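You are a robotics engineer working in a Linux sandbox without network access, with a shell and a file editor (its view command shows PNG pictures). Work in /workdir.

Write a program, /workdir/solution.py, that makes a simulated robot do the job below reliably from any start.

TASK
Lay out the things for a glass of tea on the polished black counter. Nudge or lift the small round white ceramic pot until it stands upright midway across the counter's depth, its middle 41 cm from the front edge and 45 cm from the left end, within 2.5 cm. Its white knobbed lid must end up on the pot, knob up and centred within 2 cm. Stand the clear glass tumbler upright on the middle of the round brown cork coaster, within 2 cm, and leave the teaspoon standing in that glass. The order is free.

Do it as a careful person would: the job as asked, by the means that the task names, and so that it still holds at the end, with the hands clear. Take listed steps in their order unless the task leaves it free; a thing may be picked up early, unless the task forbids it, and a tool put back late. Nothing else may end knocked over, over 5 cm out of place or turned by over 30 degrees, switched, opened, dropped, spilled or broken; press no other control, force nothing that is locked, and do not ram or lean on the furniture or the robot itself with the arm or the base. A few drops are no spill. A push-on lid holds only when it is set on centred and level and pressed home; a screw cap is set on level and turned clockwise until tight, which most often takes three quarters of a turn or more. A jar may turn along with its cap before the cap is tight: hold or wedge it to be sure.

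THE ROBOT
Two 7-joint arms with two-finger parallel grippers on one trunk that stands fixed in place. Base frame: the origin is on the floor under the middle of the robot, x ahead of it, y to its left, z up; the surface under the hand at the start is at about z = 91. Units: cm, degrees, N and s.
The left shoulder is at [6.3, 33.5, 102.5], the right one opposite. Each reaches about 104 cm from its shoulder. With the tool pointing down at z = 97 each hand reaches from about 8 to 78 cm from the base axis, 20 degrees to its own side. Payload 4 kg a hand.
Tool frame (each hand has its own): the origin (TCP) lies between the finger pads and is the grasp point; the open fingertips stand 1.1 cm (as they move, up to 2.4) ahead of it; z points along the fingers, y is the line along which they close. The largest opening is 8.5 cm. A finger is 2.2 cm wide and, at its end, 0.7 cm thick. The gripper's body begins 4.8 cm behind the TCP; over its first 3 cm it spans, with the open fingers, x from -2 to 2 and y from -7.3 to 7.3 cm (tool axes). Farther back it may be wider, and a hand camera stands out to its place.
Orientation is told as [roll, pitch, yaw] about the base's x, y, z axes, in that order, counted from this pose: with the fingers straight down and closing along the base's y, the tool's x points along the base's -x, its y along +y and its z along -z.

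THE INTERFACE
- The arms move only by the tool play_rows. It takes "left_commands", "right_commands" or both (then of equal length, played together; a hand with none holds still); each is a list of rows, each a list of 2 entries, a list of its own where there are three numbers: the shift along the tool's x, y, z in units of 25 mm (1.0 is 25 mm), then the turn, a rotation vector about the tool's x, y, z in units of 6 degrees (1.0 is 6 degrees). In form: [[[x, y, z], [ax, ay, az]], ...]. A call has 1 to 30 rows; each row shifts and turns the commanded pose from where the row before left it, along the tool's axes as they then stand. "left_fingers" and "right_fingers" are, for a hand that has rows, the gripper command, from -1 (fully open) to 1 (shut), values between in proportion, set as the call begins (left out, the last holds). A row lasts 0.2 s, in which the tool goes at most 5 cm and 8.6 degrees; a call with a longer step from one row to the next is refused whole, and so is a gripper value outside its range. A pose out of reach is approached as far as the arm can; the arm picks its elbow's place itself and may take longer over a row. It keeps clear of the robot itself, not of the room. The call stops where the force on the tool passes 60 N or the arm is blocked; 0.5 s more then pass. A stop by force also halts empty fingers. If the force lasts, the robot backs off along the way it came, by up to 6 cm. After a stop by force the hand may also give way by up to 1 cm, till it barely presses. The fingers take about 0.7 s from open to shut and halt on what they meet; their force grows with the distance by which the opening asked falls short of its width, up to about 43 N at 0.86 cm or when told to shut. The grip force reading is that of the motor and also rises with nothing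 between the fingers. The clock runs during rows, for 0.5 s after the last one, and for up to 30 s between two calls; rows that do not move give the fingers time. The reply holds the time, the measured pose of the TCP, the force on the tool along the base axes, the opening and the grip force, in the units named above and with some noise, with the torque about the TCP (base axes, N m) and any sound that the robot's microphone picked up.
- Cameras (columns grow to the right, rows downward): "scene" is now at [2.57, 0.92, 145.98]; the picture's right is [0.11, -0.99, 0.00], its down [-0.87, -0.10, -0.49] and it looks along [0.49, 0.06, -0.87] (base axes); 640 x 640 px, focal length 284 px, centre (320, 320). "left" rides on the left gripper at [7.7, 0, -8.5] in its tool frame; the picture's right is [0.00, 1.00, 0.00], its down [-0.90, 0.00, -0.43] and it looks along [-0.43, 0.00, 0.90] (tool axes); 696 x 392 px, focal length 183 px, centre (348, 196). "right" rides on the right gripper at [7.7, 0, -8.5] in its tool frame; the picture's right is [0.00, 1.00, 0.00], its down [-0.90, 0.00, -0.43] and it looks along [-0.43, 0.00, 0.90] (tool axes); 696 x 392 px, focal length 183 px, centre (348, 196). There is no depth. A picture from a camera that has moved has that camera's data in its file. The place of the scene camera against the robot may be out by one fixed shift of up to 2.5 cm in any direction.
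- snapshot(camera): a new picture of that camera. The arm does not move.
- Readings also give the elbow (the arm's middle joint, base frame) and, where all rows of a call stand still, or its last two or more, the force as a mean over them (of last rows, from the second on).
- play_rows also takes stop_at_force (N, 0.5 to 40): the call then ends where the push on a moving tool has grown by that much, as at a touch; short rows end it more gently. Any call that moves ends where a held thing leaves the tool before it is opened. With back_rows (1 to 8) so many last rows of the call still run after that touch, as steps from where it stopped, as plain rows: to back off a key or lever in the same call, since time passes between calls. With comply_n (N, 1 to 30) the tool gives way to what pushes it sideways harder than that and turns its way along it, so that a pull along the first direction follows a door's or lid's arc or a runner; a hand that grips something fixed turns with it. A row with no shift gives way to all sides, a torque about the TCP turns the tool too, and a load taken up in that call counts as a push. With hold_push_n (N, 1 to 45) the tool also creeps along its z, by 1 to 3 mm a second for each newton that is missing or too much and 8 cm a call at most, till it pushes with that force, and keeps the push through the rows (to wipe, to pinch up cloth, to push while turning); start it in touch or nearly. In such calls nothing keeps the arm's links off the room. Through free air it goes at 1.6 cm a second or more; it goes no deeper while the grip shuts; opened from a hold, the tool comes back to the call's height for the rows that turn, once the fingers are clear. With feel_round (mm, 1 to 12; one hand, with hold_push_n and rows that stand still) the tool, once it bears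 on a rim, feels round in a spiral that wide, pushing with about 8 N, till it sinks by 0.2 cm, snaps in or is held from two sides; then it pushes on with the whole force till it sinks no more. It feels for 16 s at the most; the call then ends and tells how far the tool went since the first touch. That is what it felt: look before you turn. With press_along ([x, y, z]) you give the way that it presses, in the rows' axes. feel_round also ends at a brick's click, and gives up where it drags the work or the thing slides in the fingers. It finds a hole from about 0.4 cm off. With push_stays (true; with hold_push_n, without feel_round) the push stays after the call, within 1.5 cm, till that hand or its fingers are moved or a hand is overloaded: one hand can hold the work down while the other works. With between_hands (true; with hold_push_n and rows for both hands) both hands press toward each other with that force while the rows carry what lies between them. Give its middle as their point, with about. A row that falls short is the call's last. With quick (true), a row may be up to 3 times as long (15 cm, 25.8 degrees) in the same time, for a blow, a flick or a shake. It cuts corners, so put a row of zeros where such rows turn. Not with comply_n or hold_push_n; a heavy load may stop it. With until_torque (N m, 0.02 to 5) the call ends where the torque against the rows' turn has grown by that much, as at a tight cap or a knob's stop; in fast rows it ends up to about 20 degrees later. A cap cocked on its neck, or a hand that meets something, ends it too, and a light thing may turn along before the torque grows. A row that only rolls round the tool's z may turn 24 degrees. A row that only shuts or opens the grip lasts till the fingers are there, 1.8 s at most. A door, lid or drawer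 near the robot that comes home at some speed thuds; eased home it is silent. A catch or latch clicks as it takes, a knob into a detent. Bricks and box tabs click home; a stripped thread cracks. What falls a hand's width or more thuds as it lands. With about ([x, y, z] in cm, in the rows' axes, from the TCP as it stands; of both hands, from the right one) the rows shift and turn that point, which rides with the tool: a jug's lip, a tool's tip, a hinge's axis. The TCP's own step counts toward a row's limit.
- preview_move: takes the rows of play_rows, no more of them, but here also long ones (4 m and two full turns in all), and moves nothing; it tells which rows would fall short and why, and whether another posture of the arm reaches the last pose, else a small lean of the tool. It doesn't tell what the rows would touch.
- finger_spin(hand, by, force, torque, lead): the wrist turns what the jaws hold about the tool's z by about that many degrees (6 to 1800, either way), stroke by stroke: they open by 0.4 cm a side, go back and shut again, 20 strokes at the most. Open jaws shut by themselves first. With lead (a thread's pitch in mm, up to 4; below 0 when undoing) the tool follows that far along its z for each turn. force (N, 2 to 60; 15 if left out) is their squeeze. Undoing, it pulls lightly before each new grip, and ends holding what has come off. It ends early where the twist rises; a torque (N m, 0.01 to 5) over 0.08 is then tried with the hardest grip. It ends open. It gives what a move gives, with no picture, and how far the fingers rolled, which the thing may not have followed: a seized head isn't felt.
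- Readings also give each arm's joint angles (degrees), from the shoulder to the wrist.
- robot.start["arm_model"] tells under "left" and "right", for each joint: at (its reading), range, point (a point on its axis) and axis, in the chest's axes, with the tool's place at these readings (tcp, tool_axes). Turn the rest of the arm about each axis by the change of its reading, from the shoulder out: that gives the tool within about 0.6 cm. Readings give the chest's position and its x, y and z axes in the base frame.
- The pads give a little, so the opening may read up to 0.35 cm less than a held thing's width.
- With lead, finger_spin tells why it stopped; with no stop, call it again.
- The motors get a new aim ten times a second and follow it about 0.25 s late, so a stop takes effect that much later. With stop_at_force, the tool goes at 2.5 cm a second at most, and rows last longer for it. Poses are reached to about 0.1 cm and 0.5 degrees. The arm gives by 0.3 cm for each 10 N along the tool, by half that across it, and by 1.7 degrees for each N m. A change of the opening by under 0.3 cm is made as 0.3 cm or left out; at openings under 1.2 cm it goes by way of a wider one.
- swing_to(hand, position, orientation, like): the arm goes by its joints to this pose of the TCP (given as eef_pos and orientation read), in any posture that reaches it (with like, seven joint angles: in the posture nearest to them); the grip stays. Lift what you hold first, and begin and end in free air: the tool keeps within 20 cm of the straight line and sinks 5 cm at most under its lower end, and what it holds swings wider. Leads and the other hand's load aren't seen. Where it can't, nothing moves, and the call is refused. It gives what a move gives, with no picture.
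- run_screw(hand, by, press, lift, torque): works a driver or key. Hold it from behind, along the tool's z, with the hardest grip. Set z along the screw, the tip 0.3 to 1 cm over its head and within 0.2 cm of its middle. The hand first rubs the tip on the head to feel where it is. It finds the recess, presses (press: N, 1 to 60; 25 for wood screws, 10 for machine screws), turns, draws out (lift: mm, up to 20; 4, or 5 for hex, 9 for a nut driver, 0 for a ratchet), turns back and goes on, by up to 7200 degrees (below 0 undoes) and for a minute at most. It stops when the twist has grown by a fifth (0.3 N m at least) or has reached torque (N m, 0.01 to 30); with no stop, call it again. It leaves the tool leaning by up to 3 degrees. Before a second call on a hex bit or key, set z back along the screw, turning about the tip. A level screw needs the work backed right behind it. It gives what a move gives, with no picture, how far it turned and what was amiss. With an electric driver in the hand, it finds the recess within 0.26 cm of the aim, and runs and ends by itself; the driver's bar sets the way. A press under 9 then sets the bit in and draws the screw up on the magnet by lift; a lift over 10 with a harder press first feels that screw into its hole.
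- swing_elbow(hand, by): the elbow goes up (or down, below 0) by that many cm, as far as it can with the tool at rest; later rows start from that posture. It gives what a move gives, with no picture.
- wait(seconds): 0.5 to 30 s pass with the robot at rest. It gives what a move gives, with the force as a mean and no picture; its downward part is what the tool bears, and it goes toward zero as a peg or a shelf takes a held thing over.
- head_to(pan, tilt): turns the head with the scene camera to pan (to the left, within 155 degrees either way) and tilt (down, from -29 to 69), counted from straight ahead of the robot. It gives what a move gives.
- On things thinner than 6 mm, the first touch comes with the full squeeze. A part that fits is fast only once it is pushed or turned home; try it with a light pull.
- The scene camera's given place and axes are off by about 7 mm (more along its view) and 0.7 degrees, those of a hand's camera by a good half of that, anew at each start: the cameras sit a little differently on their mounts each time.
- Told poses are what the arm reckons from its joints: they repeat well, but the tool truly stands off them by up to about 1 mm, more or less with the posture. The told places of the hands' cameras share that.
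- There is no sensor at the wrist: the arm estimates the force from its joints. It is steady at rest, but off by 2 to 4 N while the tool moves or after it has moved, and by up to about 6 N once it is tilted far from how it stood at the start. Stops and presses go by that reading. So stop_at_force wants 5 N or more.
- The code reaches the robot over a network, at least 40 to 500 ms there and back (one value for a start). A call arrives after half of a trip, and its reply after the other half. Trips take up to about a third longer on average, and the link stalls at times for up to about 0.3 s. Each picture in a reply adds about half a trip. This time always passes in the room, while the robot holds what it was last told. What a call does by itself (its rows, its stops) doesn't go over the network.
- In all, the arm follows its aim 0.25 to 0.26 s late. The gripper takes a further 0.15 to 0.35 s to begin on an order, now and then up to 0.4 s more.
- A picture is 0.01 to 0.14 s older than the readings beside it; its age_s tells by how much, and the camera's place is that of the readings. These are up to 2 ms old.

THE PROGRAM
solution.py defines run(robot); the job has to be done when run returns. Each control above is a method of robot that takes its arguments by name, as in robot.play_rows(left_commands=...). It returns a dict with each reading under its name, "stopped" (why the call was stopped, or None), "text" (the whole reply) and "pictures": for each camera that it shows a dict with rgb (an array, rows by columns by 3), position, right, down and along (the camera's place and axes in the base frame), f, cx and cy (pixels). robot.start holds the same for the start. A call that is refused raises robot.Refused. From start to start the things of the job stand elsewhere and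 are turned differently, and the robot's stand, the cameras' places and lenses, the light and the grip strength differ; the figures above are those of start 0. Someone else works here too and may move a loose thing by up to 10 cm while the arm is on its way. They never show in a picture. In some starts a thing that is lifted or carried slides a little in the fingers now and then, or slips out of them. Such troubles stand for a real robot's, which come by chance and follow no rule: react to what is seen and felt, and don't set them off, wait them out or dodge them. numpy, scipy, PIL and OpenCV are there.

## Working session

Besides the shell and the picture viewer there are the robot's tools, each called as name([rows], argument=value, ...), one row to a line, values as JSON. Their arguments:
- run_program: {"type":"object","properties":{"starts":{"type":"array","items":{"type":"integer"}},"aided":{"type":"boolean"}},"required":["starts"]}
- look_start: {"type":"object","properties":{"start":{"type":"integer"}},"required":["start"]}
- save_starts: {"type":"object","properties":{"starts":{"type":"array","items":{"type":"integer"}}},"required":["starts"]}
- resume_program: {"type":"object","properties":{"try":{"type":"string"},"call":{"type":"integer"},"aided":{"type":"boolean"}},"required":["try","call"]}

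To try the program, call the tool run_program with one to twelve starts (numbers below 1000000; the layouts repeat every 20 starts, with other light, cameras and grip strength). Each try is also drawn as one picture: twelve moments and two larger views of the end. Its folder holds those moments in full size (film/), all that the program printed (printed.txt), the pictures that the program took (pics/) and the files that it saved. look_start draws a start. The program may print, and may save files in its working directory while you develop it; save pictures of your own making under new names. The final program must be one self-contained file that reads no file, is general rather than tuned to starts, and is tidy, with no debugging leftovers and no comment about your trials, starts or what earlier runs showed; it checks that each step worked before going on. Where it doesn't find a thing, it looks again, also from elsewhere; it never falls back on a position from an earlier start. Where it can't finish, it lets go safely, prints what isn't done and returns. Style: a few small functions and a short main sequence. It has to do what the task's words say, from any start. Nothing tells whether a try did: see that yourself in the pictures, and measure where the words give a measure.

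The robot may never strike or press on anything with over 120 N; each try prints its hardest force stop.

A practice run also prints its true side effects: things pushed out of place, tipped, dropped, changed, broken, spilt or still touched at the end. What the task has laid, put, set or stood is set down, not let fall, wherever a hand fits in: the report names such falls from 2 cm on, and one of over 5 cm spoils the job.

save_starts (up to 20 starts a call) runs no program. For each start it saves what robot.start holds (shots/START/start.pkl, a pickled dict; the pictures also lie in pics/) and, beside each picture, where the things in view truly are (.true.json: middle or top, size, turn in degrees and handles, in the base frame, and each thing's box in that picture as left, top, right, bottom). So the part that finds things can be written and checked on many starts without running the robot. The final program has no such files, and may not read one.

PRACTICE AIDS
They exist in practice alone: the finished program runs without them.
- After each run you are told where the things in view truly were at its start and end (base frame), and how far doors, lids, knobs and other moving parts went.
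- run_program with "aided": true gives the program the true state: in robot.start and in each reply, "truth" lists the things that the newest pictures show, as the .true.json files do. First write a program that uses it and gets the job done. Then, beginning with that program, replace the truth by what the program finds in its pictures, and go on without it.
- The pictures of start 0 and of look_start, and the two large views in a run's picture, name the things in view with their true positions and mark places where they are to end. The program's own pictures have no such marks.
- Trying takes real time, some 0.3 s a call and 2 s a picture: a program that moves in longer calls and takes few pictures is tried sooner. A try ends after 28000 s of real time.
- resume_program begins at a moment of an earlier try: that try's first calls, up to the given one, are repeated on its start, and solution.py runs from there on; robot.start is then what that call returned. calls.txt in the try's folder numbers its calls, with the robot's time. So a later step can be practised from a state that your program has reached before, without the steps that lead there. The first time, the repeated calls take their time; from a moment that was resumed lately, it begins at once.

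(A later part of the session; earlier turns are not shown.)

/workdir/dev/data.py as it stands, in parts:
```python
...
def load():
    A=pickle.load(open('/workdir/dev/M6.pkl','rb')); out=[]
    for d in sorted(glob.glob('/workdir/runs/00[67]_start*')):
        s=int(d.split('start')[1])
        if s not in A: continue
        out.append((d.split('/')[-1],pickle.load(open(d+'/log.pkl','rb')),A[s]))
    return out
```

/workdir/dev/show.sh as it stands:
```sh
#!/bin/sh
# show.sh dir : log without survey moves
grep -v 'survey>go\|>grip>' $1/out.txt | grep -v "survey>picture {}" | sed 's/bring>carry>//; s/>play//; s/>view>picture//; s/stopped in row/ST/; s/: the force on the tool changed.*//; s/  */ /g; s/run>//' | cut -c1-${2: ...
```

```bash
cd /workdir; dev/show.sh runs/010_start40 170 | grep -v '^ way\| find \(coaster\|pot\|lid\|glass\)' | head -130
```

```text
 pic 3 l survey>picture {' bowl': ([40.5, -11.3, 94.2], 0), 'l lid': ([36.2, 23.8, 92.8], 0), 'mbler': ([31.6, -33.2, 95.6], 0), 'aster': ([55.2, -36.4, 91.3], 0), 'spoon
 find on glass [ 53.29 -35.27 91.6 0. 0. ] 0.25
 find on spoon [ 31.68 -34.73 97.65 220. 0. ] 0.82
 find spoon [ 31.57 0.67 91. 356. 0. ] 1.2 False
 plan glass coaster 1.0 right (0, 0) [ 31.6 -33.3 91. 0. 0. ] [ 55.1 -36.3 91.6 0. 0. ]
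 [33] l park>travel>go n=4 p=[38.03, 33.04, 117.99] q67=[98.1, 0.8] ely=33.22 F=[-0.7, 0.2, 1.6] o=8.51 
 [36] r pick>travel>go n=7 p=[31.58, -33.39, 104.14] q67=[73.2, 8.7] ely=-29.6 F=[-0.2, -0.5, 0.4] o=8.51 
 pic 11 r pick {}
 confirm glass [ 31.53 -33.17 91. 0. 0. ] [-0.06 0.09 0. 0. 0. ] 1.96
 fine [ 31.56 -33.18 91. 0. 0. ]
 [38] r pick>go n=1 p=[31.53, -33.13, 102.72] q67=[70.4, 6.9] ely=-30.01 F=[-0.7, 0.2, 3.3] o=8.51 
 [41] r pick>feel n=12 p=[31.56, -33.1, 99.23] q67=[63.0, 4.5] ely=-31.6 F=[-4.0, 0.2, 1.6] o=8.51 
 [41] r pick>go n=1 p=[31.59, -33.23, 99.24] q67=[63.0, 4.2] ely=-31.6 F=[-2.8, -1.4, 0.5] o=8.51 
 [45] r place>go n=4 p=[31.51, -33.24, 102.27] q67=[69.4, 7.4] ely=-30.19 F=[-1.1, 0.1, -1.6] o=7.96 
 [49] r place>travel>go n=15 p=[55.18, -36.27, 102.8] q67=[80.1, -10.5] ely=-42.38 F=[-1.0, -0.8, -1.8] o=7.91 
 pic 12 r place {'mbler': ([55.2, -36.2, 99.0], 0)}
 confirm coaster [ 55.23 -36.47 91. 0. 0. ] [ 0.14 -0.12 0. 0. 0. ] 1.24
 fine [ 55.1 -36.43 91. 0. 0. ]
 [50] r place>go n=1 p=[55.04, -36.49, 102.79] q67=[80.0, -10.0] ely=-42.6 F=[0.3, -0.4, -4.2] o=7.91 
 [51] r place>go n=1 p=[55.1, -36.38, 101.76] q67=[78.4, -10.3] ely=-42.69 F=[0.0, -2.6, -0.6] o=7.91 
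 [53] r place>feel n=10 p=[55.08, -36.52, 99.98] q67=[75.7, -11.6] ely=-43.1 F=[0.8, 1.2, -1.6] o=7.91 ST 9 (right hand)
 short 0.18
 [57] r let_go>back_off>go n=5 p=[55.09, -36.41, 107.04] q67=[87.0, -9.4] ely=-42.1 F=[-1.6, 0.2, 1.0] o=8.51 
 pic 13 r view>picture {'mbler': ([55.1, -36.5, 96.2], 0)}
 confirm glass [ 55.06 -36.45 91.6 0. 0. ] [-0.04 -0.02 0. 0. 0. ] 1.71
 fine [ 55.08 -36.44 91.6 0. 0. ]
 plan pot spot 0.9 left (0, 0) [ 40.4 -11.3 91. 315. 0. ] [ 64.3 14.6 91. 315. 0. ]
 [61] r park>travel>go n=13 p=[32.04, -62.02, 118.01] q67=[99.7, 12.9] ely=-41.4 F=[-0.9, 0.5, 1.1] o=8.51 
 [66] l pick>travel>go n=15 p=[40.4, -11.34, 102.65] q67=[85.2, -4.5] ely=12.81 F=[-0.7, -0.1, 1.0] o=8.51 
 pic 14 l pick {}
 confirm pot [ 40.41 -11.4 91. 0. 0. ] [-0.01 -0.06 0. 0. 0. ] 2.61
 fine [ 40.43 -11.38 91. 0. 0. ]
 [67] l pick>go n=1 p=[40.4, -11.41, 101.33] q67=[82.5, -4.5] ely=12.8 F=[0.1, -0.8, 0.7] o=8.51 
 [70] l pick>feel n=13 p=[40.43, -11.39, 97.6] q67=[76.6, -4.4] ely=12.3 F=[-0.2, -1.4, 1.9] o=8.51 
 [71] l pick>go n=1 p=[40.44, -11.4, 97.74] q67=[76.7, -4.5] ely=12.31 F=[-0.1, -0.1, 0.5] o=8.51 
 [75] l place>go n=4 p=[40.45, -11.42, 100.77] q67=[81.6, -4.4] ely=12.82 F=[-0.4, 0.4, -3.3] o=7.64 
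 [77] l place>travel>go n=21 p=[47.86, -3.2, 100.69] q67=[80.7, 7.2] ely=16.5 F=[-2.3, -1.4, 0.3] o=2.6 ST 7 (left hand): the held thing left the tool; the commanded pose
 [79] l give_up_load>back_off>go n=3 p=[47.82, -3.16, 104.74] q67=[87.4, 6.8] ely=16.91 F=[0.9, -2.5, 1.4] o=0.0 
 [83] l give_up_load>let_go>back_off>go n=5 p=[47.89, -3.16, 111.64] q67=[100.7, 6.5] ely=16.71 F=[-1.2, -0.5, 0.2] o=8.49 
Looking again: ST 7 (left hand): the held thing left the tool; the commanded pose is now the measured one
 [86] l survey>travel>go n=13 p=[41.86, 30.42, 118.11] q67=[98.6, 81.3] ely=32.7 F=[0.7, 0.0, 0.7] o=8.49 
 pic 15 l survey>picture {' bowl': ([44.5, -6.3, 94.2], 0)}
 [93] r survey>travel>go n=18 p=[41.76, -30.41, 118.03] q67=[99.4, 68.8] ely=-39.1 F=[-1.5, 0.9, 0.8] o=8.51 
 find on glass [ 55.22 -36.6 91.6 0. 0. ] 1.79
 find on spoon [ 56.94 -34.88 98.25 280. 0. ] 0.47
 find spoon [ 31.47 0.63 91. 356. 0. ] 1.06 False
 plan pot spot 0.2 left (0, 0) [ 44.4 -6.4 91. 315. 0. ] [ 64.2 14.5 91. 330. 0. ]
 [122] r park>travel>go n=11 p=[32.02, -62.06, 118.11] q67=[99.8, 15.7] ely=-40.22 F=[1.3, -0.6, 0.6] o=8.51 
 [128] l pick>travel>go n=13 p=[44.44, -6.4, 102.55] q67=[83.6, 1.2] ely=15.49 F=[-0.5, -0.3, 1.5] o=8.49 
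 pic 23 l pick {}
 confirm pot [44.4 -6.39 91. 0. 0. ] [-0.01 -0.01 0. 0. 0. ] 2.53
 fine [44.41 -6.38 91. 0. 0. ]
 [129] l pick>go n=1 p=[44.42, -6.35, 101.29] q67=[81.2, 1.3] ely=15.51 F=[0.1, -0.8, -0.2] o=8.51 
 [132] l pick>feel n=12 p=[44.4, -6.37, 97.66] q67=[75.4, 2.0] ely=14.8 F=[-0.7, -1.2, 1.1] o=8.49 
 [133] l pick>go n=1 p=[44.4, -6.36, 97.71] q67=[75.4, 2.4] ely=14.8 F=[-0.1, -0.5, 1.1] o=8.49 
 [137] l place>go n=4 p=[44.38, -6.33, 100.61] q67=[79.8, 2.2] ely=15.4 F=[0.5, -1.5, 0.8] o=3.96 ST 4 (left hand): the held thing left the tool; the commanded pose is no
 [138] l give_up_load>back_off>go n=3 p=[44.41, -6.35, 101.03] q67=[80.4, 2.2] ely=15.4 F=[0.0, 1.3, -0.3] o=0.0 ST 1 (left hand): the held thing left the tool; the comma
Looking again: ST 1 (left hand): the held thing left the tool; the commanded pose is now the measured one
 [142] l survey>travel>go n=14 p=[41.48, 32.49, 118.06] q67=[98.5, 98.8] ely=33.0 F=[0.8, -1.6, 0.5] o=0.0 
 pic 24 l survey>picture {' bowl': ([44.3, -6.5, 94.2], 0)}
 [150] r survey>travel>go n=20 p=[41.43, -32.33, 117.89] q67=[98.3, 91.8] ely=-36.39 F=[-1.7, 2.4, 0.4] o=8.51 
 find on glass [ 55.21 -36.56 91.6 0. 0. ] 1.84
 find on spoon [ 54.89 -35.2 98.25 244. 0. ] 0.48
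 find spoon [ 31.54 0.69 91. 356. 0. ] 1.25 False
 plan pot spot 1.0 left (0, 0) [ 44.2 -6.5 91. 315. 0. ] [ 64.2 14.6 91. 330. 0. ]
 [181] r park>travel>go n=11 p=[31.99, -61.88, 117.94] q67=[99.6, 18.4] ely=-39.19 F=[-0.9, 0.0, 0.3] o=8.51 
 [186] l pick>travel>go n=14 p=[44.07, -6.47, 102.63] q67=[83.2, -0.2] ely=16.1 F=[0.5, -1.4, -0.6] o=8.51 
 pic 32 l pick {}
 confirm pot [44.21 -6.55 91. 0. 0. ] [-0. -0.08 0. 0. 0. ] 2.55
 fine [44.22 -6.54 91. 0. 0. ]
 [187] l pick>go n=1 p=[44.18, -6.51, 101.28] q67=[81.1, -0.2] ely=16.0 F=[0.9, -1.3, 0.4] o=8.51 
 [190] l pick>feel n=12 p=[44.22, -6.51, 97.62] q67=[75.2, -0.2] ely=15.49 F=[0.2, -1.5, 0.5] o=8.51 
 [191] l pick>go n=1 p=[44.23, -6.5, 97.65] q67=[75.2, 0.3] ely=15.49 F=[0.1, -1.4, -0.7] o=8.51 
 [195] l place>go n=4 p=[44.22, -6.57, 100.75] q67=[80.1, 0.1] ely=15.89 F=[0.8, -1.0, -3.0] o=7.75 
 [199] l place>travel>go n=18 p=[64.26, 14.62, 100.67] q67=[88.9, 15.3] ely=23.4 F=[-1.0, -0.9, -1.5] o=7.68 
 [200] l place>go n=1 p=[64.22, 14.54, 100.59] q67=[89.2, 14.6] ely=23.2 F=[-0.2, -0.7, -1.4] o=7.68 
 [201] l place>go n=1 p=[64.19, 14.61, 99.74] q67=[87.3, 15.4] ely=23.38 F=[-0.4, 0.1, -1.1] o=7.68 
 [204] l place>feel n=11 p=[64.19, 14.58, 98.09] q67=[83.6, 15.4] ely=23.3 F=[-0.5, -0.4, -1.6] o=7.68 ST 9 (left hand)
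 short 0.39
 [207] l let_go>back_off>go n=5 p=[64.17, 14.63, 105.04] q67=[96.3, 14.8] ely=23.61 F=[1.0, -0.6, -0.5] o=8.51 
 pic 33 l view>picture {' bowl': ([64.1, 14.5, 94.2], 0)}
 confirm pot [ 64.04 14.37 91. 330. 0. ] [-0.2 -0.22 0. 0. 0. ] 2.64
 fine [ 64.04 14.38 91. 330. 0. ]
 plan lid pot 13.6 left (0, 0) [ 36.2 23.8 91. 345. 0. ] [64. 14.4 96.8 15. 0. ]
 [213] l pick>travel>go n=12 p=[36.19, 23.81, 100.67] q67=[66.1, -0.7] ely=32.39 F=[0.7, -0.8, 0.1] o=3.96 
 pic 34 l pick {}
 confirm lid [36.21 23.68 91. 0. 0. ] [ 0.02 -0.08 0. 0. 0. ] 1.52
 fine [36.21 23.69 91. 0. 0. ]
 [214] l pick>go n=1 p=[36.22, 23.63, 99.19] q67=[63.1, -1.7] ely=32.11 F=[0.0, -0.9, -0.5] o=3.96 
 [217] l pick>feel n=12 p=[36.22, 23.71, 95.58] q67=[55.7, -0.6] ely=31.4 F=[0.0, -0.3, 0.8] o=3.96 
 [218] l pick>go n=1 p=[36.24, 23.69, 95.69] q67=[55.9, -1.2] ely=31.5 F=[0.1, 0.0, 1.9] o=3.96 
 [222] l place>go n=4 p=[36.17, 23.72, 98.69] q67=[61.9, -1.5] ely=32.12 F=[0.4, -0.5, -0.8] o=2.0 
 [226] l place>travel>go n=17 p=[56.35, 12.27, 104.48] q67=[86.2, -32.5] ely=22.6 F=[-0.2, -0.8, -2.4] o=1.96 
 pic 35 l place {'l lid': ([56.4, 12.3, 101.3], 1)}
 confirm pot [ 64.1 14.39 91. 330. 0. ] [0.05 0.01 0. 0. 0. ] 2.94
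 fine [ 64.1 14.39 91. 330. 0. ]
 [228] l place>go n=5 p=[64.11, 14.41, 104.44] q67=[95.7, -28.9] ely=22.61 F=[1.0, -1.4, -0.6] o=1.96 
 [229] l place>go n=1 p=[64.07, 14.32, 103.46] q67=[94.7, -28.9] ely=22.49 F=[-0.1, -0.4, 0.4] o=1.96 
 [232] l place>feel n=11 p=[64.12, 14.38, 101.72] q67=[90.1, -28.5] ely=22.61 F=[0.8, -2.3, 0.0] o=1.96 ST 10 (left hand)
 short 0.27
 [235] l let_go>back_off>go n=5 p=[64.11, 14.46, 108.7] q67=[105.3, -29.7] ely=22.81 F=[-0.5, -0.6, -0.5] o=4.0 
 pic 36 l view>picture {'l lid': ([64.1, 14.4, 98.6], 0)}
 confirm lid [64.14 14.3 96.8 15. 0. ] [ 0.04 -0.09 0. 0. 0. ] 1.18
 fine [64.14 14.29 96.8 15. 0. ]
 plan spoon glass 12.4 left (180, 15) [ 31.5 0.7 91. 356. 0. ] [ 56.4 -37.3 99.8 150. -75. ]
 [245] l pick>travel>go n=30 p=[27.86, 0.77, 106.15] q67=[69.8, 108.0] ely=30.31 F=[1.1, -0.1, -0.3] o=2.99 
 [246] l pick>travel>go n=2 p=[27.83, 0.83, 98.46] q67=[57.2, 100.2] ely=28.1 F=[0.3, -1.1, -0.8] o=2.99 
 pic 37 l pick {}
 confirm spoon [ 31.81 0.65 91. 356. 0. ] [ 0.26 -0.04 0. 0. 0. ] 1.39
 fine [ 31.8 0.62 91. 355. 0. ]
 [248] l pick>go n=1 p=[28.15, 0.92, 96.96] q67=[54.2, 100.2] ely=27.59 F=[0.7, -1.5, -2.2] o=2.99 
 [251] l pick>feel n=13 p=[28.19, 0.9, 93.57] q67=[48.9, 94.6] ely=25.89 F=[1.5, -0.8, 0.3] o=2.99 ST 13 (left hand)
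 [252] l pick>go n=1 p=[28.19, 0.91, 93.67] q67=[49.1, 94.7] ely=25.89 F=[1.3, -0.1, -2.4] o=2.99 
 [256] l place>go n=4 p=[28.27, 0.91, 96.72] q67=[53.8, 99.3] ely=27.51 F=[0.8, -2.0, -2.2] o=0.85 
 [262] l place>travel>go n=26 p=[44.94, -30.54, 114.54] q67=[27.7, -46.7] ely=7.21 F=[1.9, 0.8, -3.5] o=0.81 
 pic 38 l place {'spoon': ([46.0, -31.1, 111.5], 74)}
 confirm glass [ 59.53 -45.39 91.6 0. 0. ] [ 4.32 -8.83 0. 0. 0. ] 0.66
 [263] l give_up_load>go n=3 p=[44.94, -30.5, 116.57] q67=[31.6, -45.6] ely=7.5 F=[1.1, -1.3, -3.2] o=0.81 
 [270] l give_up_load>travel>go n=30 p=[31.1, -4.2, 96.63] q67=[57.1, 99.7] ely=22.41 F=[1.1, 0.5, -0.3] o=0.81 
 [272] l give_up_load>travel>go n=4 p=[28.29, 0.83, 96.5] q67=[51.9, 103.1] ely=26.9 F=[-0.1, -1.6, -0.1] o=0.81 
 [275] l give_up_load>feel n=13 p=[28.21, 0.82, 93.63] q67=[47.2, 99.1] ely=25.39 F=[0.8, 0.0, -0.3] o=0.81 ST 12 (left hand)
 [280] l give_up_load>let_go>back_off>go n=5 p=[26.55, 1.03, 100.27] q67=[59.2, 104.5] ely=28.8 F=[1.5, 0.3, -0.5] o=3.04 
Looking again: the glass is not seen where it should be
 [283] l survey>travel>go n=15 p=[41.73, 31.73, 118.07] q67=[98.5, 99.8] ely=32.91 F=[0.8, -0.3, -0.3] o=3.04 
 pic 39 l survey>picture {'spoon': ([30.8, 0.6, 91.8], 5)}
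 [291] r survey>travel>go n=20 p=[41.82, -31.65, 118.04] q67=[99.0, 94.7] ely=-35.59 F=[-2.4, 0.2, -0.1] o=8.51 
 find on lid [64.13 14.37 96.8 0. 0. ] 1.68
 find on glass [ 55.1 -36.68 91.6 0. 0. ] 1.69
 find on spoon [ 53.58 -38.48 98.25 112. 0. ] 0.5
 find spoon [ 30.92 0.55 91. 356. 0. ] 1.36 False
```

```bash
cd /workdir; cat dev/sheet.py; for s in 40 42 43 45 49; do echo == $s; dev/show.sh runs/010_start$s 200 | grep -B2 'confirm glass.* 0\.[0-9]*$' | grep -v '^--'; done
```

```text
import pickle,sys,numpy as np,cv2
L=pickle.load(open(sys.argv[1],'rb')); idx=[int(i) for i in sys.argv[2:]]
ims=[]
for i in idx:
    im=L[i]['pic']['rgb'][:,:,::-1].copy()
    if im.shape[0]!=392: im=cv2.resize(im,(696,392))
    cv2.putText(im,f"{i} {L[i]['tag']}",(5,385),0,.6,(0,0,255),2); ims.append(im)
if len(ims)%2: ims.append(ims[0]*0)
cv2.imwrite('/workdir/pics/sheet.png',np.vstack([np.hstack(ims[i:i+2]) for i in range(0,len(ims),2)]))
== 40
 [262] l place>travel>go n=26 p=[44.94, -30.54, 114.54] q67=[27.7, -46.7] ely=7.21 F=[1.9, 0.8, -3.5] o=0.81 
 pic 38 l place {'spoon': ([46.0, -31.1, 111.5], 74)}
 confirm glass [ 59.53 -45.39 91.6 0. 0. ] [ 4.32 -8.83 0. 0. 0. ] 0.66
== 42
 [141] l place>travel>go n=25 p=[63.65, -11.55, 114.27] q67=[37.3, 58.0] ely=36.4 F=[-0.1, 1.1, 1.1] o=0.86 
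 pic 20 l place {'spoon': ([63.9, -12.3, 110.3], 75)}
 confirm glass [ 65.38 -18.61 91.6 315. 0. ] [-1.29 4.41 0. 0. 0. ] 0.73
 [391] r place>travel>go n=25 p=[56.45, -29.19, 114.3] q67=[43.8, 99.5] ely=-33.41 F=[-2.2, 0.7, -1.6] o=0.86 
 pic 57 r place {'spoon': ([58.3, -28.2, 110.3], 91)}
 confirm glass [ 66.67 -23.19 91.6 0. 0. ] [-0.06 -0.02 0. 0. 0. ] 0.89
 [468] r place>travel>go n=22 p=[56.54, -29.07, 114.35] q67=[43.7, 99.5] ely=-33.59 F=[-1.6, 0.6, -1.9] o=0.86 
 pic 67 r place {'spoon': ([57.3, -28.6, 110.5], 77)}
 confirm glass [ 65.76 -31.2 91.6 0. 0. ] [-1. -8.1 0. 0. 0. ] 0.68
 [542] r place>travel>go n=18 p=[55.36, -19.96, 114.41] q67=[45.6, -100.4] ely=-30.79 F=[0.1, 0.1, -1.3] o=0.86 
 pic 77 r place {'spoon': ([56.1, -20.3, 110.4], 77)}
 confirm glass [ 76. -13.81 91.6 0. 0. ] [9.28 9.28 0. 0. 0. ] 0.68
 [676] r place>travel>go n=26 p=[56.33, -29.02, 114.52] q67=[42.2, 98.6] ely=-34.0 F=[0.6, -1.7, -3.7] o=0.83 
 pic 96 r place {'spoon': ([57.3, -28.4, 110.8], 78)}
 confirm glass [ 76.3 -17.01 91.6 0. 0. ] [9.57 6.09 0. 0. 0. ] 0.69
 [748] r place>travel>go n=23 p=[58.36, -31.67, 114.5] q67=[33.7, 55.0] ely=-60.71 F=[-0.3, -1.7, -0.4] o=0.83 
 pic 106 r place {'spoon': ([59.0, -30.9, 110.7], 75)}
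 confirm glass [ 63.39 -26.4 91.6 0. 0. ] [-3.29 -3.21 0. 0. 0. ] 0.77
== 43
 [217] l place>travel>go n=26 p=[49.47, -15.6, 114.25] q67=[43.6, -89.8] ely=17.71 F=[-0.2, 1.6, -0.4] o=0.84 
 pic 29 l place {'spoon': ([50.7, -15.9, 110.7], 79)}
 confirm glass [ 59.21 -11.59 91.6 0. 0. ] [-1.84 7.05 0. 0. 0. ] 0.79
== 45
 [145] l place>travel>go n=19 p=[58.67, 1.47, 114.46] q67=[52.5, 93.0] ely=36.82 F=[-2.6, 1.3, 0.1] o=0.9 
 pic 20 l place {'spoon': ([58.9, 0.6, 110.6], 75)}
 confirm glass [ 68.4 -13.93 91.6 60. 0. ] [ 6.73 -3.92 0. 0. 0. ] 0.79
== 49
```

```bash
cd /workdir; cat > dev/sheet.py <<'E'
"""sheet.py run:i run:i ...  (run like 010_start40)"""
import pickle,sys,numpy as np,cv2
ims=[];C={}
for a in sys.argv[1:]:
    r,i=a.split(':'); i=int(i)
    L=C.setdefault(r,None) or pickle.load(open(f'/workdir/runs/{r}/log.pkl','rb')); C[r]=L
    im=L[i]['pic']['rgb'][:,:,::-1].copy()
    if im.shape[0]!=392: im=cv2.resize(im,(696,392))
    cv2.putText(im,f"{a} {L[i]['tag']}",(5,385),0,.6,(0,0,255),2); ims.append(im)
if len(ims)%2: ims.append(ims[0]*0)
cv2.imwrite('/workdir/pics/sheet.png',np.vstack([np.hstack(ims[i:i+2]) for i in range(0,len(ims),2)]))
E
python3 dev/sheet.py 010_start40:38 010_start42:20 010_start42:57 010_start42:77 010_start43:29 010_start45:20
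```

```text
(no output)
```

View /workdir/pics/sheet.png

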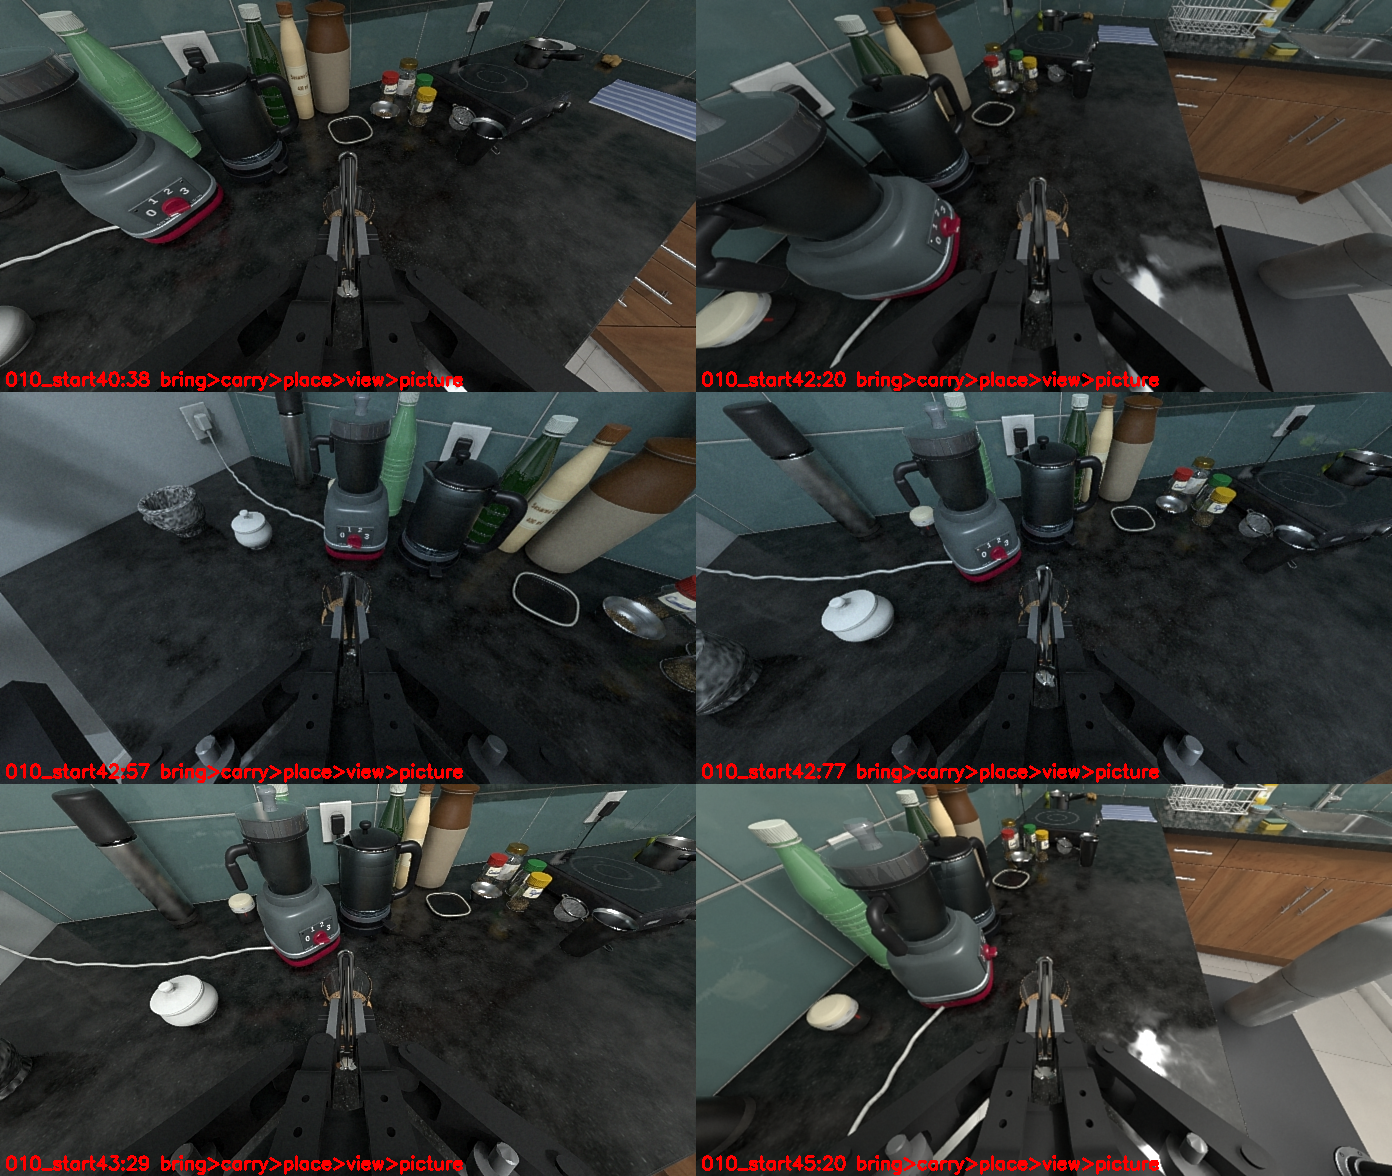

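```bash
cd /workdir; for s in 45 46; do echo == $s; dev/show.sh runs/010_start$s 210 | grep -v '^ way' | grep -B9 -A12 'short -0.7\|short 0.11$' | head -50; done
```

```text
== 45
 [211] l place>go n=4 p=[38.6, 16.3, 96.74] q67=[88.1, 9.3] ely=24.61 F=[-0.3, -1.2, 0.2] o=0.9 
 [216] l place>travel>go n=20 p=[50.34, -6.98, 114.63] q67=[42.7, -68.1] ely=24.41 F=[-0.6, -0.3, -1.0] o=0.9 
 pic 30 l place {'spoon': ([51.2, -7.2, 110.4], 77)}
 confirm glass [61.85 -9.84 91.6 0. 0. ] [0.08 0.03 0. 0. 0. ] 1.43
 fine [ 61.76 -10.07 91.6 0. 0. ]
 [218] l place>go n=7 p=[62.06, -10.07, 114.69] q67=[40.3, -52.2] ely=19.01 F=[-2.1, -0.2, -2.2] o=0.9 
 [219] l place>go n=1 p=[61.98, -10.23, 113.78] q67=[40.2, -52.6] ely=18.69 F=[-1.7, -0.4, -1.9] o=0.9 
 [226] l place>feel n=30 p=[62.12, -10.21, 105.0] q67=[27.0, -66.1] ely=15.41 F=[-2.6, 0.8, -0.7] o=0.9 
 [228] l place>feel n=6 p=[62.19, -10.21, 103.5] q67=[24.3, -69.3] ely=14.48 F=[-1.2, 0.8, 3.0] o=0.29 
 short -0.7
 [229] l give_up_load>back_off>go n=3 p=[59.18, -9.46, 105.78] q67=[26.9, -70.0] ely=16.39 F=[-0.6, -0.4, -1.1] o=0.29 
 [232] l give_up_load>let_go>back_off>go n=5 p=[53.93, -8.0, 110.32] q67=[33.8, -69.7] ely=20.6 F=[-1.3, -0.1, -2.1] o=3.01 
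Looking again: the spoon did not come down as it should
 [237] l survey>travel>go n=16 p=[40.61, 31.77, 117.99] q67=[98.5, 91.0] ely=35.39 F=[-1.2, -0.6, 1.8] o=3.01 
 pic 31 l survey>picture {'mbler': ([59.0, -9.9, 96.2], 0), 'spoon': ([60.7, -9.9, 98.7], 53)}
 [244] r survey>travel>go n=19 p=[40.54, -31.69, 117.99] q67=[98.5, 90.9] ely=-35.29 F=[1.1, -0.1, -0.6] o=8.51 
 find coaster [61.88 -9.67 91. 0. 0. ] 1.89 False
 find pot [68.99 9.58 91. 0. 0. ] 1.71 -1.1084752
 find on lid [68.98 9.57 96.8 0. 0. ] 1.71
 find on glass [60.08 -9.5 91.6 0. 0. ] 0.35
 find glass [59.22 -9.83 91. 0. 0. ] 1.14 False
 find on spoon [ 58.3 -10. 97.65 184. 0. ] 1.09
== 46
 [210] l place>go n=4 p=[39.0, -5.08, 96.83] q67=[92.9, 39.8] ely=12.4 F=[1.2, 0.6, -0.9] o=0.9 
 [214] l place>travel>go n=17 p=[56.67, -14.89, 114.72] q67=[59.0, 56.0] ely=31.19 F=[0.0, -3.3, -2.2] o=0.9 
 pic 29 l place {'spoon': ([56.6, -15.8, 110.3], 77)}
 confirm glass [ 56.81 -26.66 91.6 0. 0. ] [ 0.16 -0.02 0. 0. 0. ] 1.58
 fine [ 56.8 -26.66 91.6 0. 0. ]
 [217] l place>go n=7 p=[56.65, -27.1, 114.66] q67=[63.8, 47.8] ely=19.81 F=[1.0, -3.1, -3.3] o=0.9 
 [218] l place>go n=1 p=[56.91, -26.85, 113.78] q67=[62.3, 48.6] ely=20.31 F=[0.6, -2.6, -3.1] o=0.9 
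 [225] l place>feel n=30 p=[56.85, -26.99, 105.03] q67=[48.6, 53.7] ely=22.0 F=[0.1, -2.5, -1.9] o=0.27 
 [227] l place>feel n=6 p=[56.81, -27.05, 104.31] q67=[47.2, 54.3] ely=22.19 F=[-0.1, -1.7, -1.5] o=0.27 ST 6 (left hand)
 short 0.11
 [228] l give_up_load>back_off>go n=3 p=[56.87, -23.96, 106.88] q67=[50.2, 54.4] ely=24.62 F=[0.1, -5.1, -3.1] o=0.27 
 [232] l give_up_load>let_go>back_off>go n=5 p=[56.86, -18.53, 111.36] q67=[54.6, 55.7] ely=28.82 F=[0.4, -2.7, -2.7] o=3.0 
Looking again: the spoon did not come down as it should
 [237] l survey>travel>go n=16 p=[41.91, 31.36, 117.93] q67=[98.6, 92.4] ely=37.21 F=[0.5, -1.6, -0.8] o=3.0 
 pic 30 l survey>picture {'mbler': ([56.3, -25.1, 96.2], 0), 'spoon': ([56.7, -26.7, 98.7], 53)}
 [245] r survey>travel>go n=20 p=[41.87, -31.41, 118.03] q67=[99.0, 94.1] ely=-36.21 F=[-0.5, -0.9, 0.5] o=8.5 
 find coaster [ 56.61 -26.51 91. 0. 0. ] 2.06 False
 find pot [68.93 9.3 91. 0. 0. ] 1.74 -0.96383375
 find on lid [68.93 9.3 96.8 0. 0. ] 1.75
 find on glass [ 56.25 -25.1 91.6 0. 0. ] 1.59
 find on spoon [ 56.17 -25.18 98.25 108. 0. ] 1.57
 plan glass coaster 2052.1 right (0, 0) [ 56.3 -25.1 91.6 330. 0. ] [ 56.6 -26.5 91.6 330. 0. ]
```

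```bash
cd /workdir; for s in 42 43 46; do echo == $s; dev/show.sh runs/010_start$s 210 | grep -B6 -A7 'held thing left.*the co' | grep -v '^ way\|find\|Looking'| head -40; done
```

```text
== 42
 pic 38 l pick {}
 confirm spoon [ 42.62 14.8 91. 208. 0. ] [-1.05 -0.49 0. 0. 0. ] 1.05
 fine [ 42.74 14.86 91. 208. 0. ]
 [250] l pick>go n=1 p=[46.26, 16.72, 96.8] q67=[86.4, -37.5] ely=30.19 F=[0.3, 0.4, -0.3] o=2.99 
 [253] l pick>feel n=12 p=[46.28, 16.74, 93.57] q67=[81.7, -36.3] ely=30.1 F=[-0.6, -0.8, -0.8] o=2.99 ST 12 (left hand)
 [254] l pick>go n=1 p=[46.25, 16.73, 93.72] q67=[81.9, -36.3] ely=30.12 F=[-0.1, -0.2, -2.0] o=2.99 
 [258] l place>go n=4 p=[46.24, 16.69, 96.82] q67=[86.3, -37.8] ely=30.09 F=[0.2, 0.7, -2.1] o=0.0 ST 4 (left hand): the held thing left the tool; the commanded pose is now the measured one
 [260] l give_up_load>back_off>go n=3 p=[47.76, 17.47, 100.42] q67=[93.6, -38.4] ely=30.41 F=[1.1, -0.2, -0.7] o=0.0 
 [264] l give_up_load>let_go>back_off>go n=5 p=[50.28, 18.88, 106.81] q67=[106.7, -39.5] ely=30.9 F=[-1.2, 0.2, -1.2] o=2.99 
 [268] l survey>travel>go n=18 p=[43.69, 30.48, 118.0] q67=[99.0, 72.5] ely=34.91 F=[0.5, 0.1, -0.5] o=2.99 
 pic 39 l survey>picture {'spoon': ([44.4, 15.0, 91.8], 13)}
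 [275] r survey>travel>go n=17 p=[43.72, -30.38, 118.02] q67=[99.3, 78.9] ely=-31.49 F=[0.3, 0.0, -1.8] o=8.53 
--
 fine [ 44.29 14.74 91. 213. 0. ]
 [313] l pick>go n=1 p=[47.63, 16.86, 96.67] q67=[86.2, -40.2] ely=30.2 F=[-0.6, -0.8, 0.2] o=2.99 
 [316] l pick>feel n=12 p=[47.65, 16.85, 93.57] q67=[81.6, -38.8] ely=30.1 F=[-0.8, 0.4, 4.6] o=2.99 
 [317] l pick>go n=1 p=[47.65, 16.85, 93.57] q67=[81.6, -38.8] ely=30.1 F=[-0.5, 0.2, 2.8] o=2.99 
 [321] l place>go n=4 p=[47.63, 16.89, 96.43] q67=[85.5, -40.0] ely=30.21 F=[0.2, -0.8, -2.4] o=0.86 
 [324] l place>travel>go n=24 p=[57.1, 0.79, 100.34] q67=[89.9, 0.2] ely=19.71 F=[0.0, -0.3, 0.3] o=0.0 ST 12 (left hand): the held thing left the tool; the commanded pose is now the measured one
 [326] l give_up_load>back_off>go n=3 p=[57.21, 0.74, 104.35] q67=[97.5, 0.8] ely=19.19 F=[1.2, 0.0, -0.5] o=0.0 
 [329] l give_up_load>let_go>back_off>go n=5 p=[57.36, 0.69, 111.27] q67=[117.4, 3.4] ely=16.4 F=[1.1, -0.1, -0.1] o=2.99 
 [333] l survey>travel>go n=12 p=[40.92, 33.6, 118.06] q67=[98.4, 87.5] ely=34.62 F=[0.6, -0.6, 0.6] o=2.99 
 pic 48 l survey>picture {'spoon': ([54.0, 4.1, 91.8], 18)}
 [341] r survey>travel>go n=19 p=[40.94, -33.5, 118.05] q67=[98.4, 91.8] ely=-32.2 F=[0.0, 1.9, -0.3] o=8.53 
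--
 pic 86 r pick {}
 confirm spoon [ 53.32 2.76 91. 164. 0. ] [-0.19 0.08 0. 0. 0. ] 1.37
 fine [ 53.35 2.77 91. 165. 0. ]
 [600] r pick>go n=1 p=[56.92, 1.83, 96.84] q67=[105.0, -46.1] ely=-16.1 F=[3.3, 0.5, 1.9] o=2.99 
 [603] r pick>feel n=12 p=[56.89, 1.88, 93.58] q67=[97.8, -44.8] ely=-16.2 F=[0.7, 0.4, 1.3] o=2.99 
 [604] r pick>go n=1 p=[56.89, 1.88, 93.58] q67=[98.0, -44.9] ely=-16.2 F=[0.9, 0.4, -0.5] o=2.99 
 [607] r place>go n=4 p=[56.84, 1.81, 96.59] q67=[103.1, -45.8] ely=-16.21 F=[0.5, 0.4, -1.5] o=0.0 ST 4 (right hand): the held thing left the tool; the commanded pose is now the measured one
 [609] r give_up_load>back_off>go n=3 p=[57.86, 1.55, 100.47] q67=[116.7, -47.8] ely=-15.6 F=[-1.0, -0.5, -0.2] o=0.0 
 [612] r give_up_load>let_go>back_off>go n=5 p=[57.82, 1.48, 100.91] q67=[117.5, -49.2] ely=-16.01 F=[0.4, -0.2, -1.8] o=2.99 
 [616] l survey>travel>go n=14 p=[44.02, 33.89, 117.99] q67=[99.3, 89.0] ely=33.4 F=[0.3, -0.7, 1.2] o=8.53 
 pic 87 l survey>picture {'spoon': ([53.6, 2.6, 91.8], 0)}
== 43
 fine [51.79 3.37 91. 0. 0. ]
 [74] l pick>go n=1 p=[51.79, 3.51, 101.17] q67=[66.6, -16.4] ely=28.4 F=[0.0, -0.3, 0.4] o=8.52 
 [78] l pick>feel n=12 p=[51.72, 3.32, 97.58] q67=[60.7, -17.6] ely=27.9 F=[0.8, 0.0, 0.1] o=8.52 
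 [79] l pick>go n=1 p=[51.69, 3.45, 97.73] q67=[60.7, -17.4] ely=28.0 F=[0.6, -0.6, -0.5] o=8.52 
 [82] l place>go n=4 p=[51.66, 3.43, 100.84] q67=[65.7, -16.3] ely=28.2 F=[0.4, -0.3, -3.9] o=7.8 
 [85] l place>travel>go n=12 p=[62.61, 7.35, 100.53] q67=[73.0, -14.2] ely=27.6 F=[1.7, -0.5, -0.5] o=0.0 ST 8 (left hand): the held thing left the tool; the commanded pose is now the measured one
 [86] l give_up_load>back_off>go n=3 p=[61.99, 7.6, 104.54] q67=[78.9, -13.5] ely=27.48 F=[0.7, -0.1, -1.0] o=0.0 
 [91] l give_up_load>let_go>back_off>go n=5 p=[60.88, 8.0, 111.43] q67=[90.2, -11.8] ely=27.1 F=[0.5, -0.1, -1.7] o=8.48 
 [94] l survey>travel>go n=12 p=[41.77, 30.56, 117.88] q67=[98.4, 74.1] ely=36.71 F=[0.6, 0.1, -0.8] o=8.48 
 pic 15 l survey>picture {' bowl': ([58.2, 5.5, 94.2], 0)}
 [100] r survey>travel>go n=18 p=[41.78, -30.41, 117.99] q67=[98.7, 81.9] ely=-32.1 F=[0.6, -0.8, 0.1] o=8.52 
== 46
 fine [40.1 7.92 91. 24. 0. ]
 [134] l pick>go n=1 p=[36.55, 6.32, 96.8] q67=[62.3, 67.9] ely=26.19 F=[0.0, -1.0, 1.0] o=3.0 
 [137] l pick>feel n=12 p=[36.46, 6.24, 93.61] q67=[58.5, 62.9] ely=24.69 F=[0.6, 0.5, -0.8] o=3.0 ST 12 (left hand)
 [138] l pick>go n=1 p=[36.48, 6.28, 93.74] q67=[58.6, 63.1] ely=24.82 F=[1.3, 1.1, -0.7] o=3.0 
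 [142] l place>go n=4 p=[36.54, 6.25, 96.83] q67=[62.9, 68.1] ely=26.11 F=[-1.0, 0.2, -1.4] o=0.9 
 [145] l place>travel>go n=24 p=[40.83, -5.62, 100.43] q67=[80.5, 37.0] ely=20.08 F=[0.5, -0.6, -0.2] o=0.0 ST 10 (left hand): the held thing left the tool; the commanded pose is now the measured one
 [146] l give_up_load>back_off>go n=3 p=[40.79, -5.79, 104.38] q67=[87.1, 37.9] ely=20.18 F=[0.3, -0.1, 0.5] o=0.0 
 [150] l give_up_load>let_go>back_off>go n=5 p=[40.79, -6.09, 111.44] q67=[100.1, 39.5] ely=19.39 F=[1.4, -0.4, -1.6] o=3.0 
 [154] l survey>travel>go n=13 p=[41.31, 33.31, 118.01] q67=[98.3, 80.3] ely=34.3 F=[-0.1, -0.8, -1.5] o=3.0 
 pic 20 l survey>picture {'spoon': ([40.5, -1.5, 91.8], 18)}
 [161] r survey>travel>go n=17 p=[41.35, -33.27, 117.94] q67=[98.9, 74.0] ely=-37.7 F=[-1.0, 0.1, -0.1] o=8.5 
```

```bash
cd /workdir; cat > dev/crop.py <<'E'
"""crop.py run first name : the 8 survey pictures from index first, cropped round a thing"""
import pickle,sys,numpy as np,cv2
rows=[]
for a in sys.argv[2:]:
    r,i=a.split(':'); i=int(i)
    L=pickle.load(open(f'/workdir/runs/{r}/log.pkl','rb'))
    if i<0: i+=len(L)
    ims=[]
    c=np.array(L[i+7]['truth'][sys.argv[1]]['centre'])
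    for e in L[i:i+8]:
        p=e['pic']; d=c-p['position']; z=d@p['along']; u=p['cx']+p['f']*(d@p['right'])/z; v=p['cy']+p['f']*(d@p['down'])/z
        h=max(p['f']*11/max(z,1),10); s=87/h
        im=cv2.warpAffine(p['rgb'][:,:,::-1],np.array([[s,0,87-s*u],[0,s,87-s*v]]),(174,174),flags=cv2.INTER_CUBIC)
        ims.append((255*(im/255.)**0.7).astype('u1'))
    rows.append(np.hstack(ims))
cv2.imwrite('/workdir/pics/sheet.png',np.vstack(rows))
E
python3 dev/crop.py teaspoon 010_start40:-8 010_start41:-8 010_start44:-8 010_start48:-8 010_start45:-8 010_start46:-8 010_start47:-8
```

```text
(no output)
```

View /workdir/pics/sheet.png

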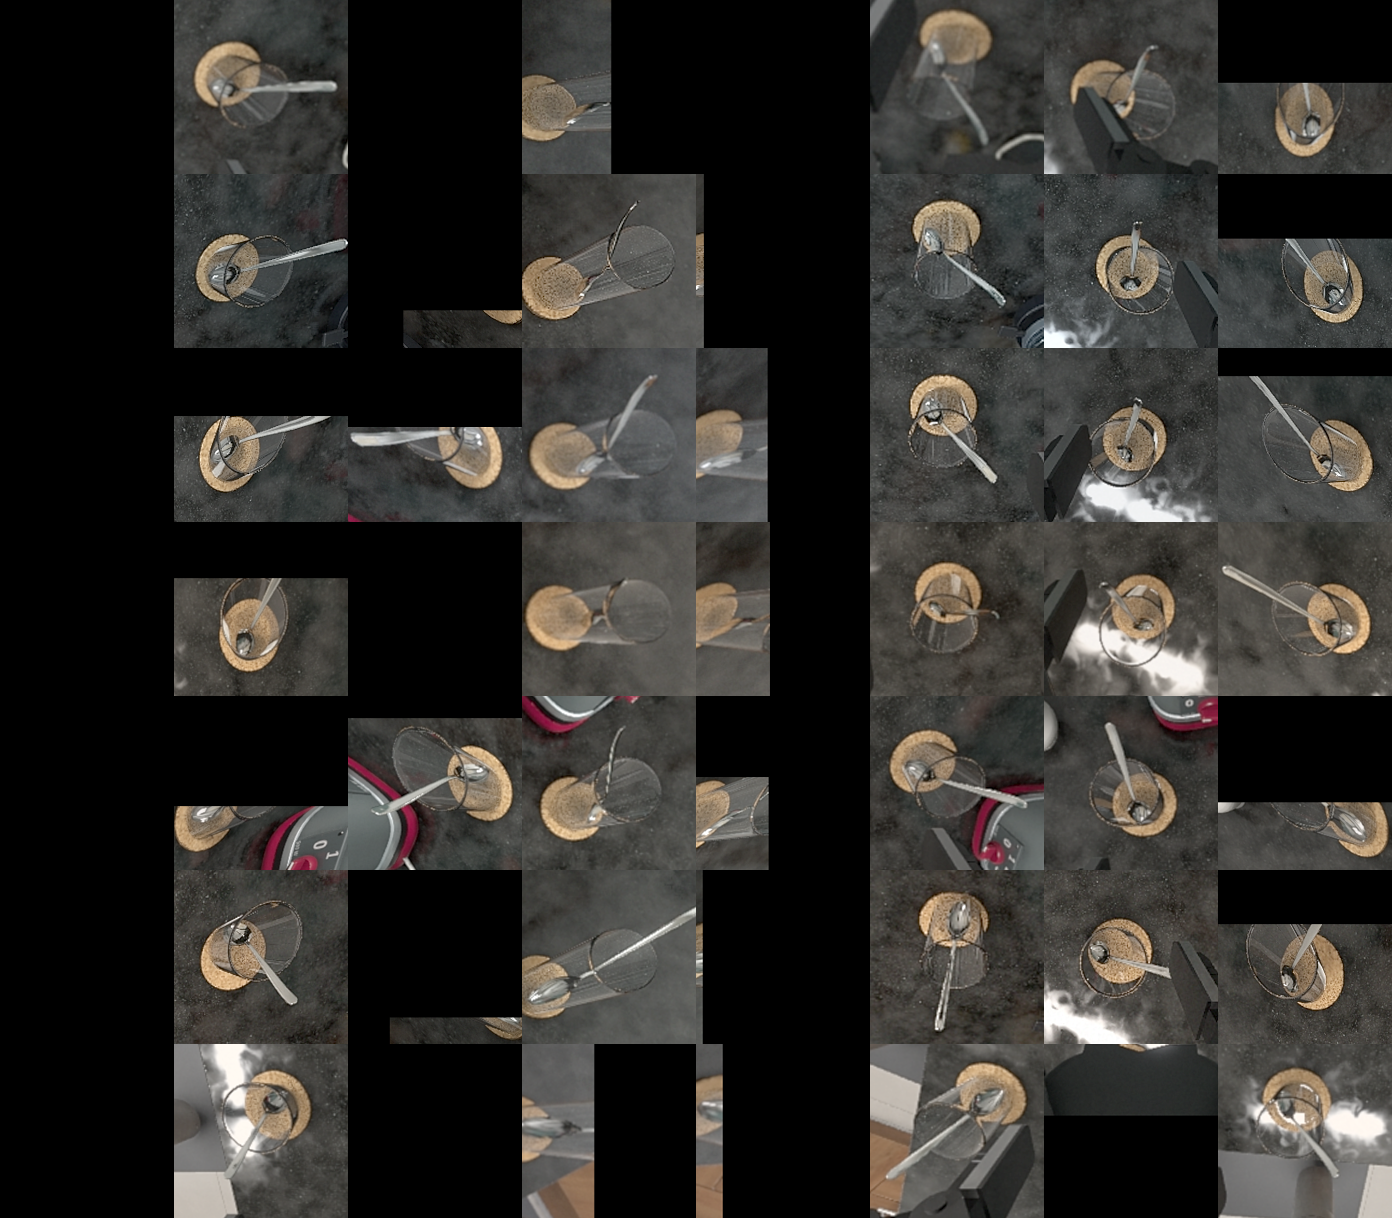

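```bash
cd /workdir; grep ' l .*survey>\(travel>\)\?go' runs/010_start41/out.txt | sed 's/ F=.*o=/ o=/; s/>play//' | cut -c1-150 | sed -n 9,45p; echo; grep 'ely=4[1-9]' runs/010_start43/out.txt | cut -c1-150; echo; dev/show.sh runs/010_start42 200 | grep -B3 'did not get' 
```

```text
  [233] l survey>travel>go n=15 p=[43.17, 32.8, 118.04] q67=[101.3, 69.5] ely=42.61 o=2.95 
  [244] l survey>go n=6 p=[46.74, 10.32, 117.02] q67=[107.4, 60.6] ely=33.78 o=8.53 
  [247] l survey>go n=12 p=[56.0, 18.17, 115.96] q67=[58.2, 6.3] ely=37.61 o=8.53 
  [249] l survey>go n=6 p=[40.95, 32.43, 118.03] q67=[97.9, 4.1] ely=35.3 o=8.53 
  [265] l survey>travel>go n=12 p=[41.42, 32.44, 117.87] q67=[98.9, 69.9] ely=37.69 o=8.53 
  [274] l survey>go n=7 p=[47.23, 11.5, 117.04] q67=[107.3, 76.6] ely=34.3 o=8.53 
  [278] l survey>go n=16 p=[56.25, 19.22, 116.07] q67=[57.6, -11.4] ely=34.5 o=8.53 
  [281] l survey>go n=5 p=[40.06, 30.14, 117.98] q67=[98.0, 4.9] ely=33.61 o=8.53 
  [298] l survey>travel>go n=12 p=[42.44, 30.86, 118.04] q67=[98.9, 72.6] ely=36.19 o=8.53 
  [307] l survey>go n=6 p=[46.1, 8.53, 116.85] q67=[113.6, 52.4] ely=34.0 o=8.53 
  [310] l survey>go n=14 p=[55.62, 19.75, 116.09] q67=[61.9, -14.4] ely=43.3 o=8.53 
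  [312] l survey>go n=6 p=[38.52, 31.36, 118.03] q67=[99.4, -13.9] ely=42.39 o=8.53 
  [330] l survey>travel>go n=15 p=[38.93, 32.78, 118.22] q67=[97.2, 6.1] ely=46.63 o=8.53 stopped in row 7 (left hand): the arm was blocked (upper arm
  [333] l survey>travel>go n=12 p=[38.88, 31.17, 118.9] q67=[105.8, 34.7] ely=47.0 o=8.53 stopped in row 8 (left hand): the arm was blocked; the comma
  [336] l survey>travel>go n=4 p=[39.26, 31.17, 118.48] q67=[104.2, 43.6] ely=47.1 o=8.53 stopped in row 4 (left hand): the arm was blocked (upper arm
  [337] l survey>travel>go n=5 p=[42.74, 30.15, 118.21] q67=[107.6, 57.2] ely=48.39 o=8.53 
  [347] l survey>go n=6 p=[46.64, 10.53, 116.95] q67=[111.0, 56.6] ely=35.31 o=8.53 
  [351] l survey>go n=14 p=[55.52, 19.56, 116.01] q67=[59.2, -8.8] ely=40.49 o=8.53 
  [353] l survey>go n=6 p=[40.98, 32.15, 118.01] q67=[98.3, -17.7] ely=38.38 o=8.53 
  [372] l survey>travel>go n=17 p=[43.55, 31.32, 117.93] q67=[105.8, 54.4] ely=47.21 o=8.53 
  [382] l survey>go n=6 p=[45.92, 9.85, 116.81] q67=[109.6, 48.6] ely=34.7 o=8.53 
  [385] l survey>go n=12 p=[55.15, 20.65, 116.11] q67=[58.3, -3.1] ely=39.91 o=8.53 
  [387] l survey>go n=6 p=[39.74, 31.53, 118.07] q67=[97.9, -15.8] ely=35.81 o=8.53 
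  [406] l survey>travel>go n=17 p=[40.95, 33.01, 117.93] q67=[103.2, 69.2] ely=46.01 o=8.53 
  [417] l survey>go n=6 p=[45.38, 11.1, 117.1] q67=[108.3, 70.7] ely=35.71 o=8.53 
  [421] l survey>go n=15 p=[54.96, 19.68, 115.91] q67=[56.9, 3.0] ely=37.19 o=8.53 
  [423] l survey>go n=6 p=[38.73, 30.58, 118.08] q67=[98.1, -13.0] ely=33.0 o=8.53 

  [313] l survey>travel>go>play n=18 p=[42.49, 33.57, 118.12] q67=[101.0, 74.7] ely=42.39 F=[-0.7, -1.2, -1.2] o=3.04 
  [316] l survey>grip>play n=5 p=[42.49, 33.53, 118.11] q67=[101.0, 74.7] ely=42.39 F=[-0.6, -1.3, -1.0] o=8.52 

 [607] r place>go n=4 p=[56.84, 1.81, 96.59] q67=[103.1, -45.8] ely=-16.21 F=[0.5, 0.4, -1.5] o=0.0 ST 4 (right hand): the held thing left the tool; the commanded pose is now the measured one
 [609] r give_up_load>back_off>go n=3 p=[57.86, 1.55, 100.47] q67=[116.7, -47.8] ely=-15.6 F=[-1.0, -0.5, -0.2] o=0.0 
 [612] r give_up_load>let_go>back_off>go n=5 p=[57.82, 1.48, 100.91] q67=[117.5, -49.2] ely=-16.01 F=[0.4, -0.2, -1.8] o=2.99 
Looking again: the right hand did not get where it was sent
--
 [756] r give_up_load>travel>go n=23 p=[57.67, 1.66, 96.76] q67=[106.3, -50.5] ely=-18.61 F=[1.3, -0.1, -1.2] o=0.83 
 [759] r give_up_load>feel n=14 p=[57.69, 1.58, 93.77] q67=[101.4, -50.6] ely=-19.19 F=[-1.7, -1.9, -0.1] o=0.83 ST 13 (right hand)
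 [763] r give_up_load>let_go>back_off>go n=5 p=[58.84, 1.33, 98.53] q67=[118.5, -47.2] ely=-15.7 F=[0.6, 0.9, -1.7] o=3.02 
Looking again: the right hand did not get where it was sent
```

```bash
cd /workdir; python3 dev/sheet.py $(for i in 3 4 5 8 6 9 7 10; do echo 010_start40:$i; done)
```

```text
(no output)
```

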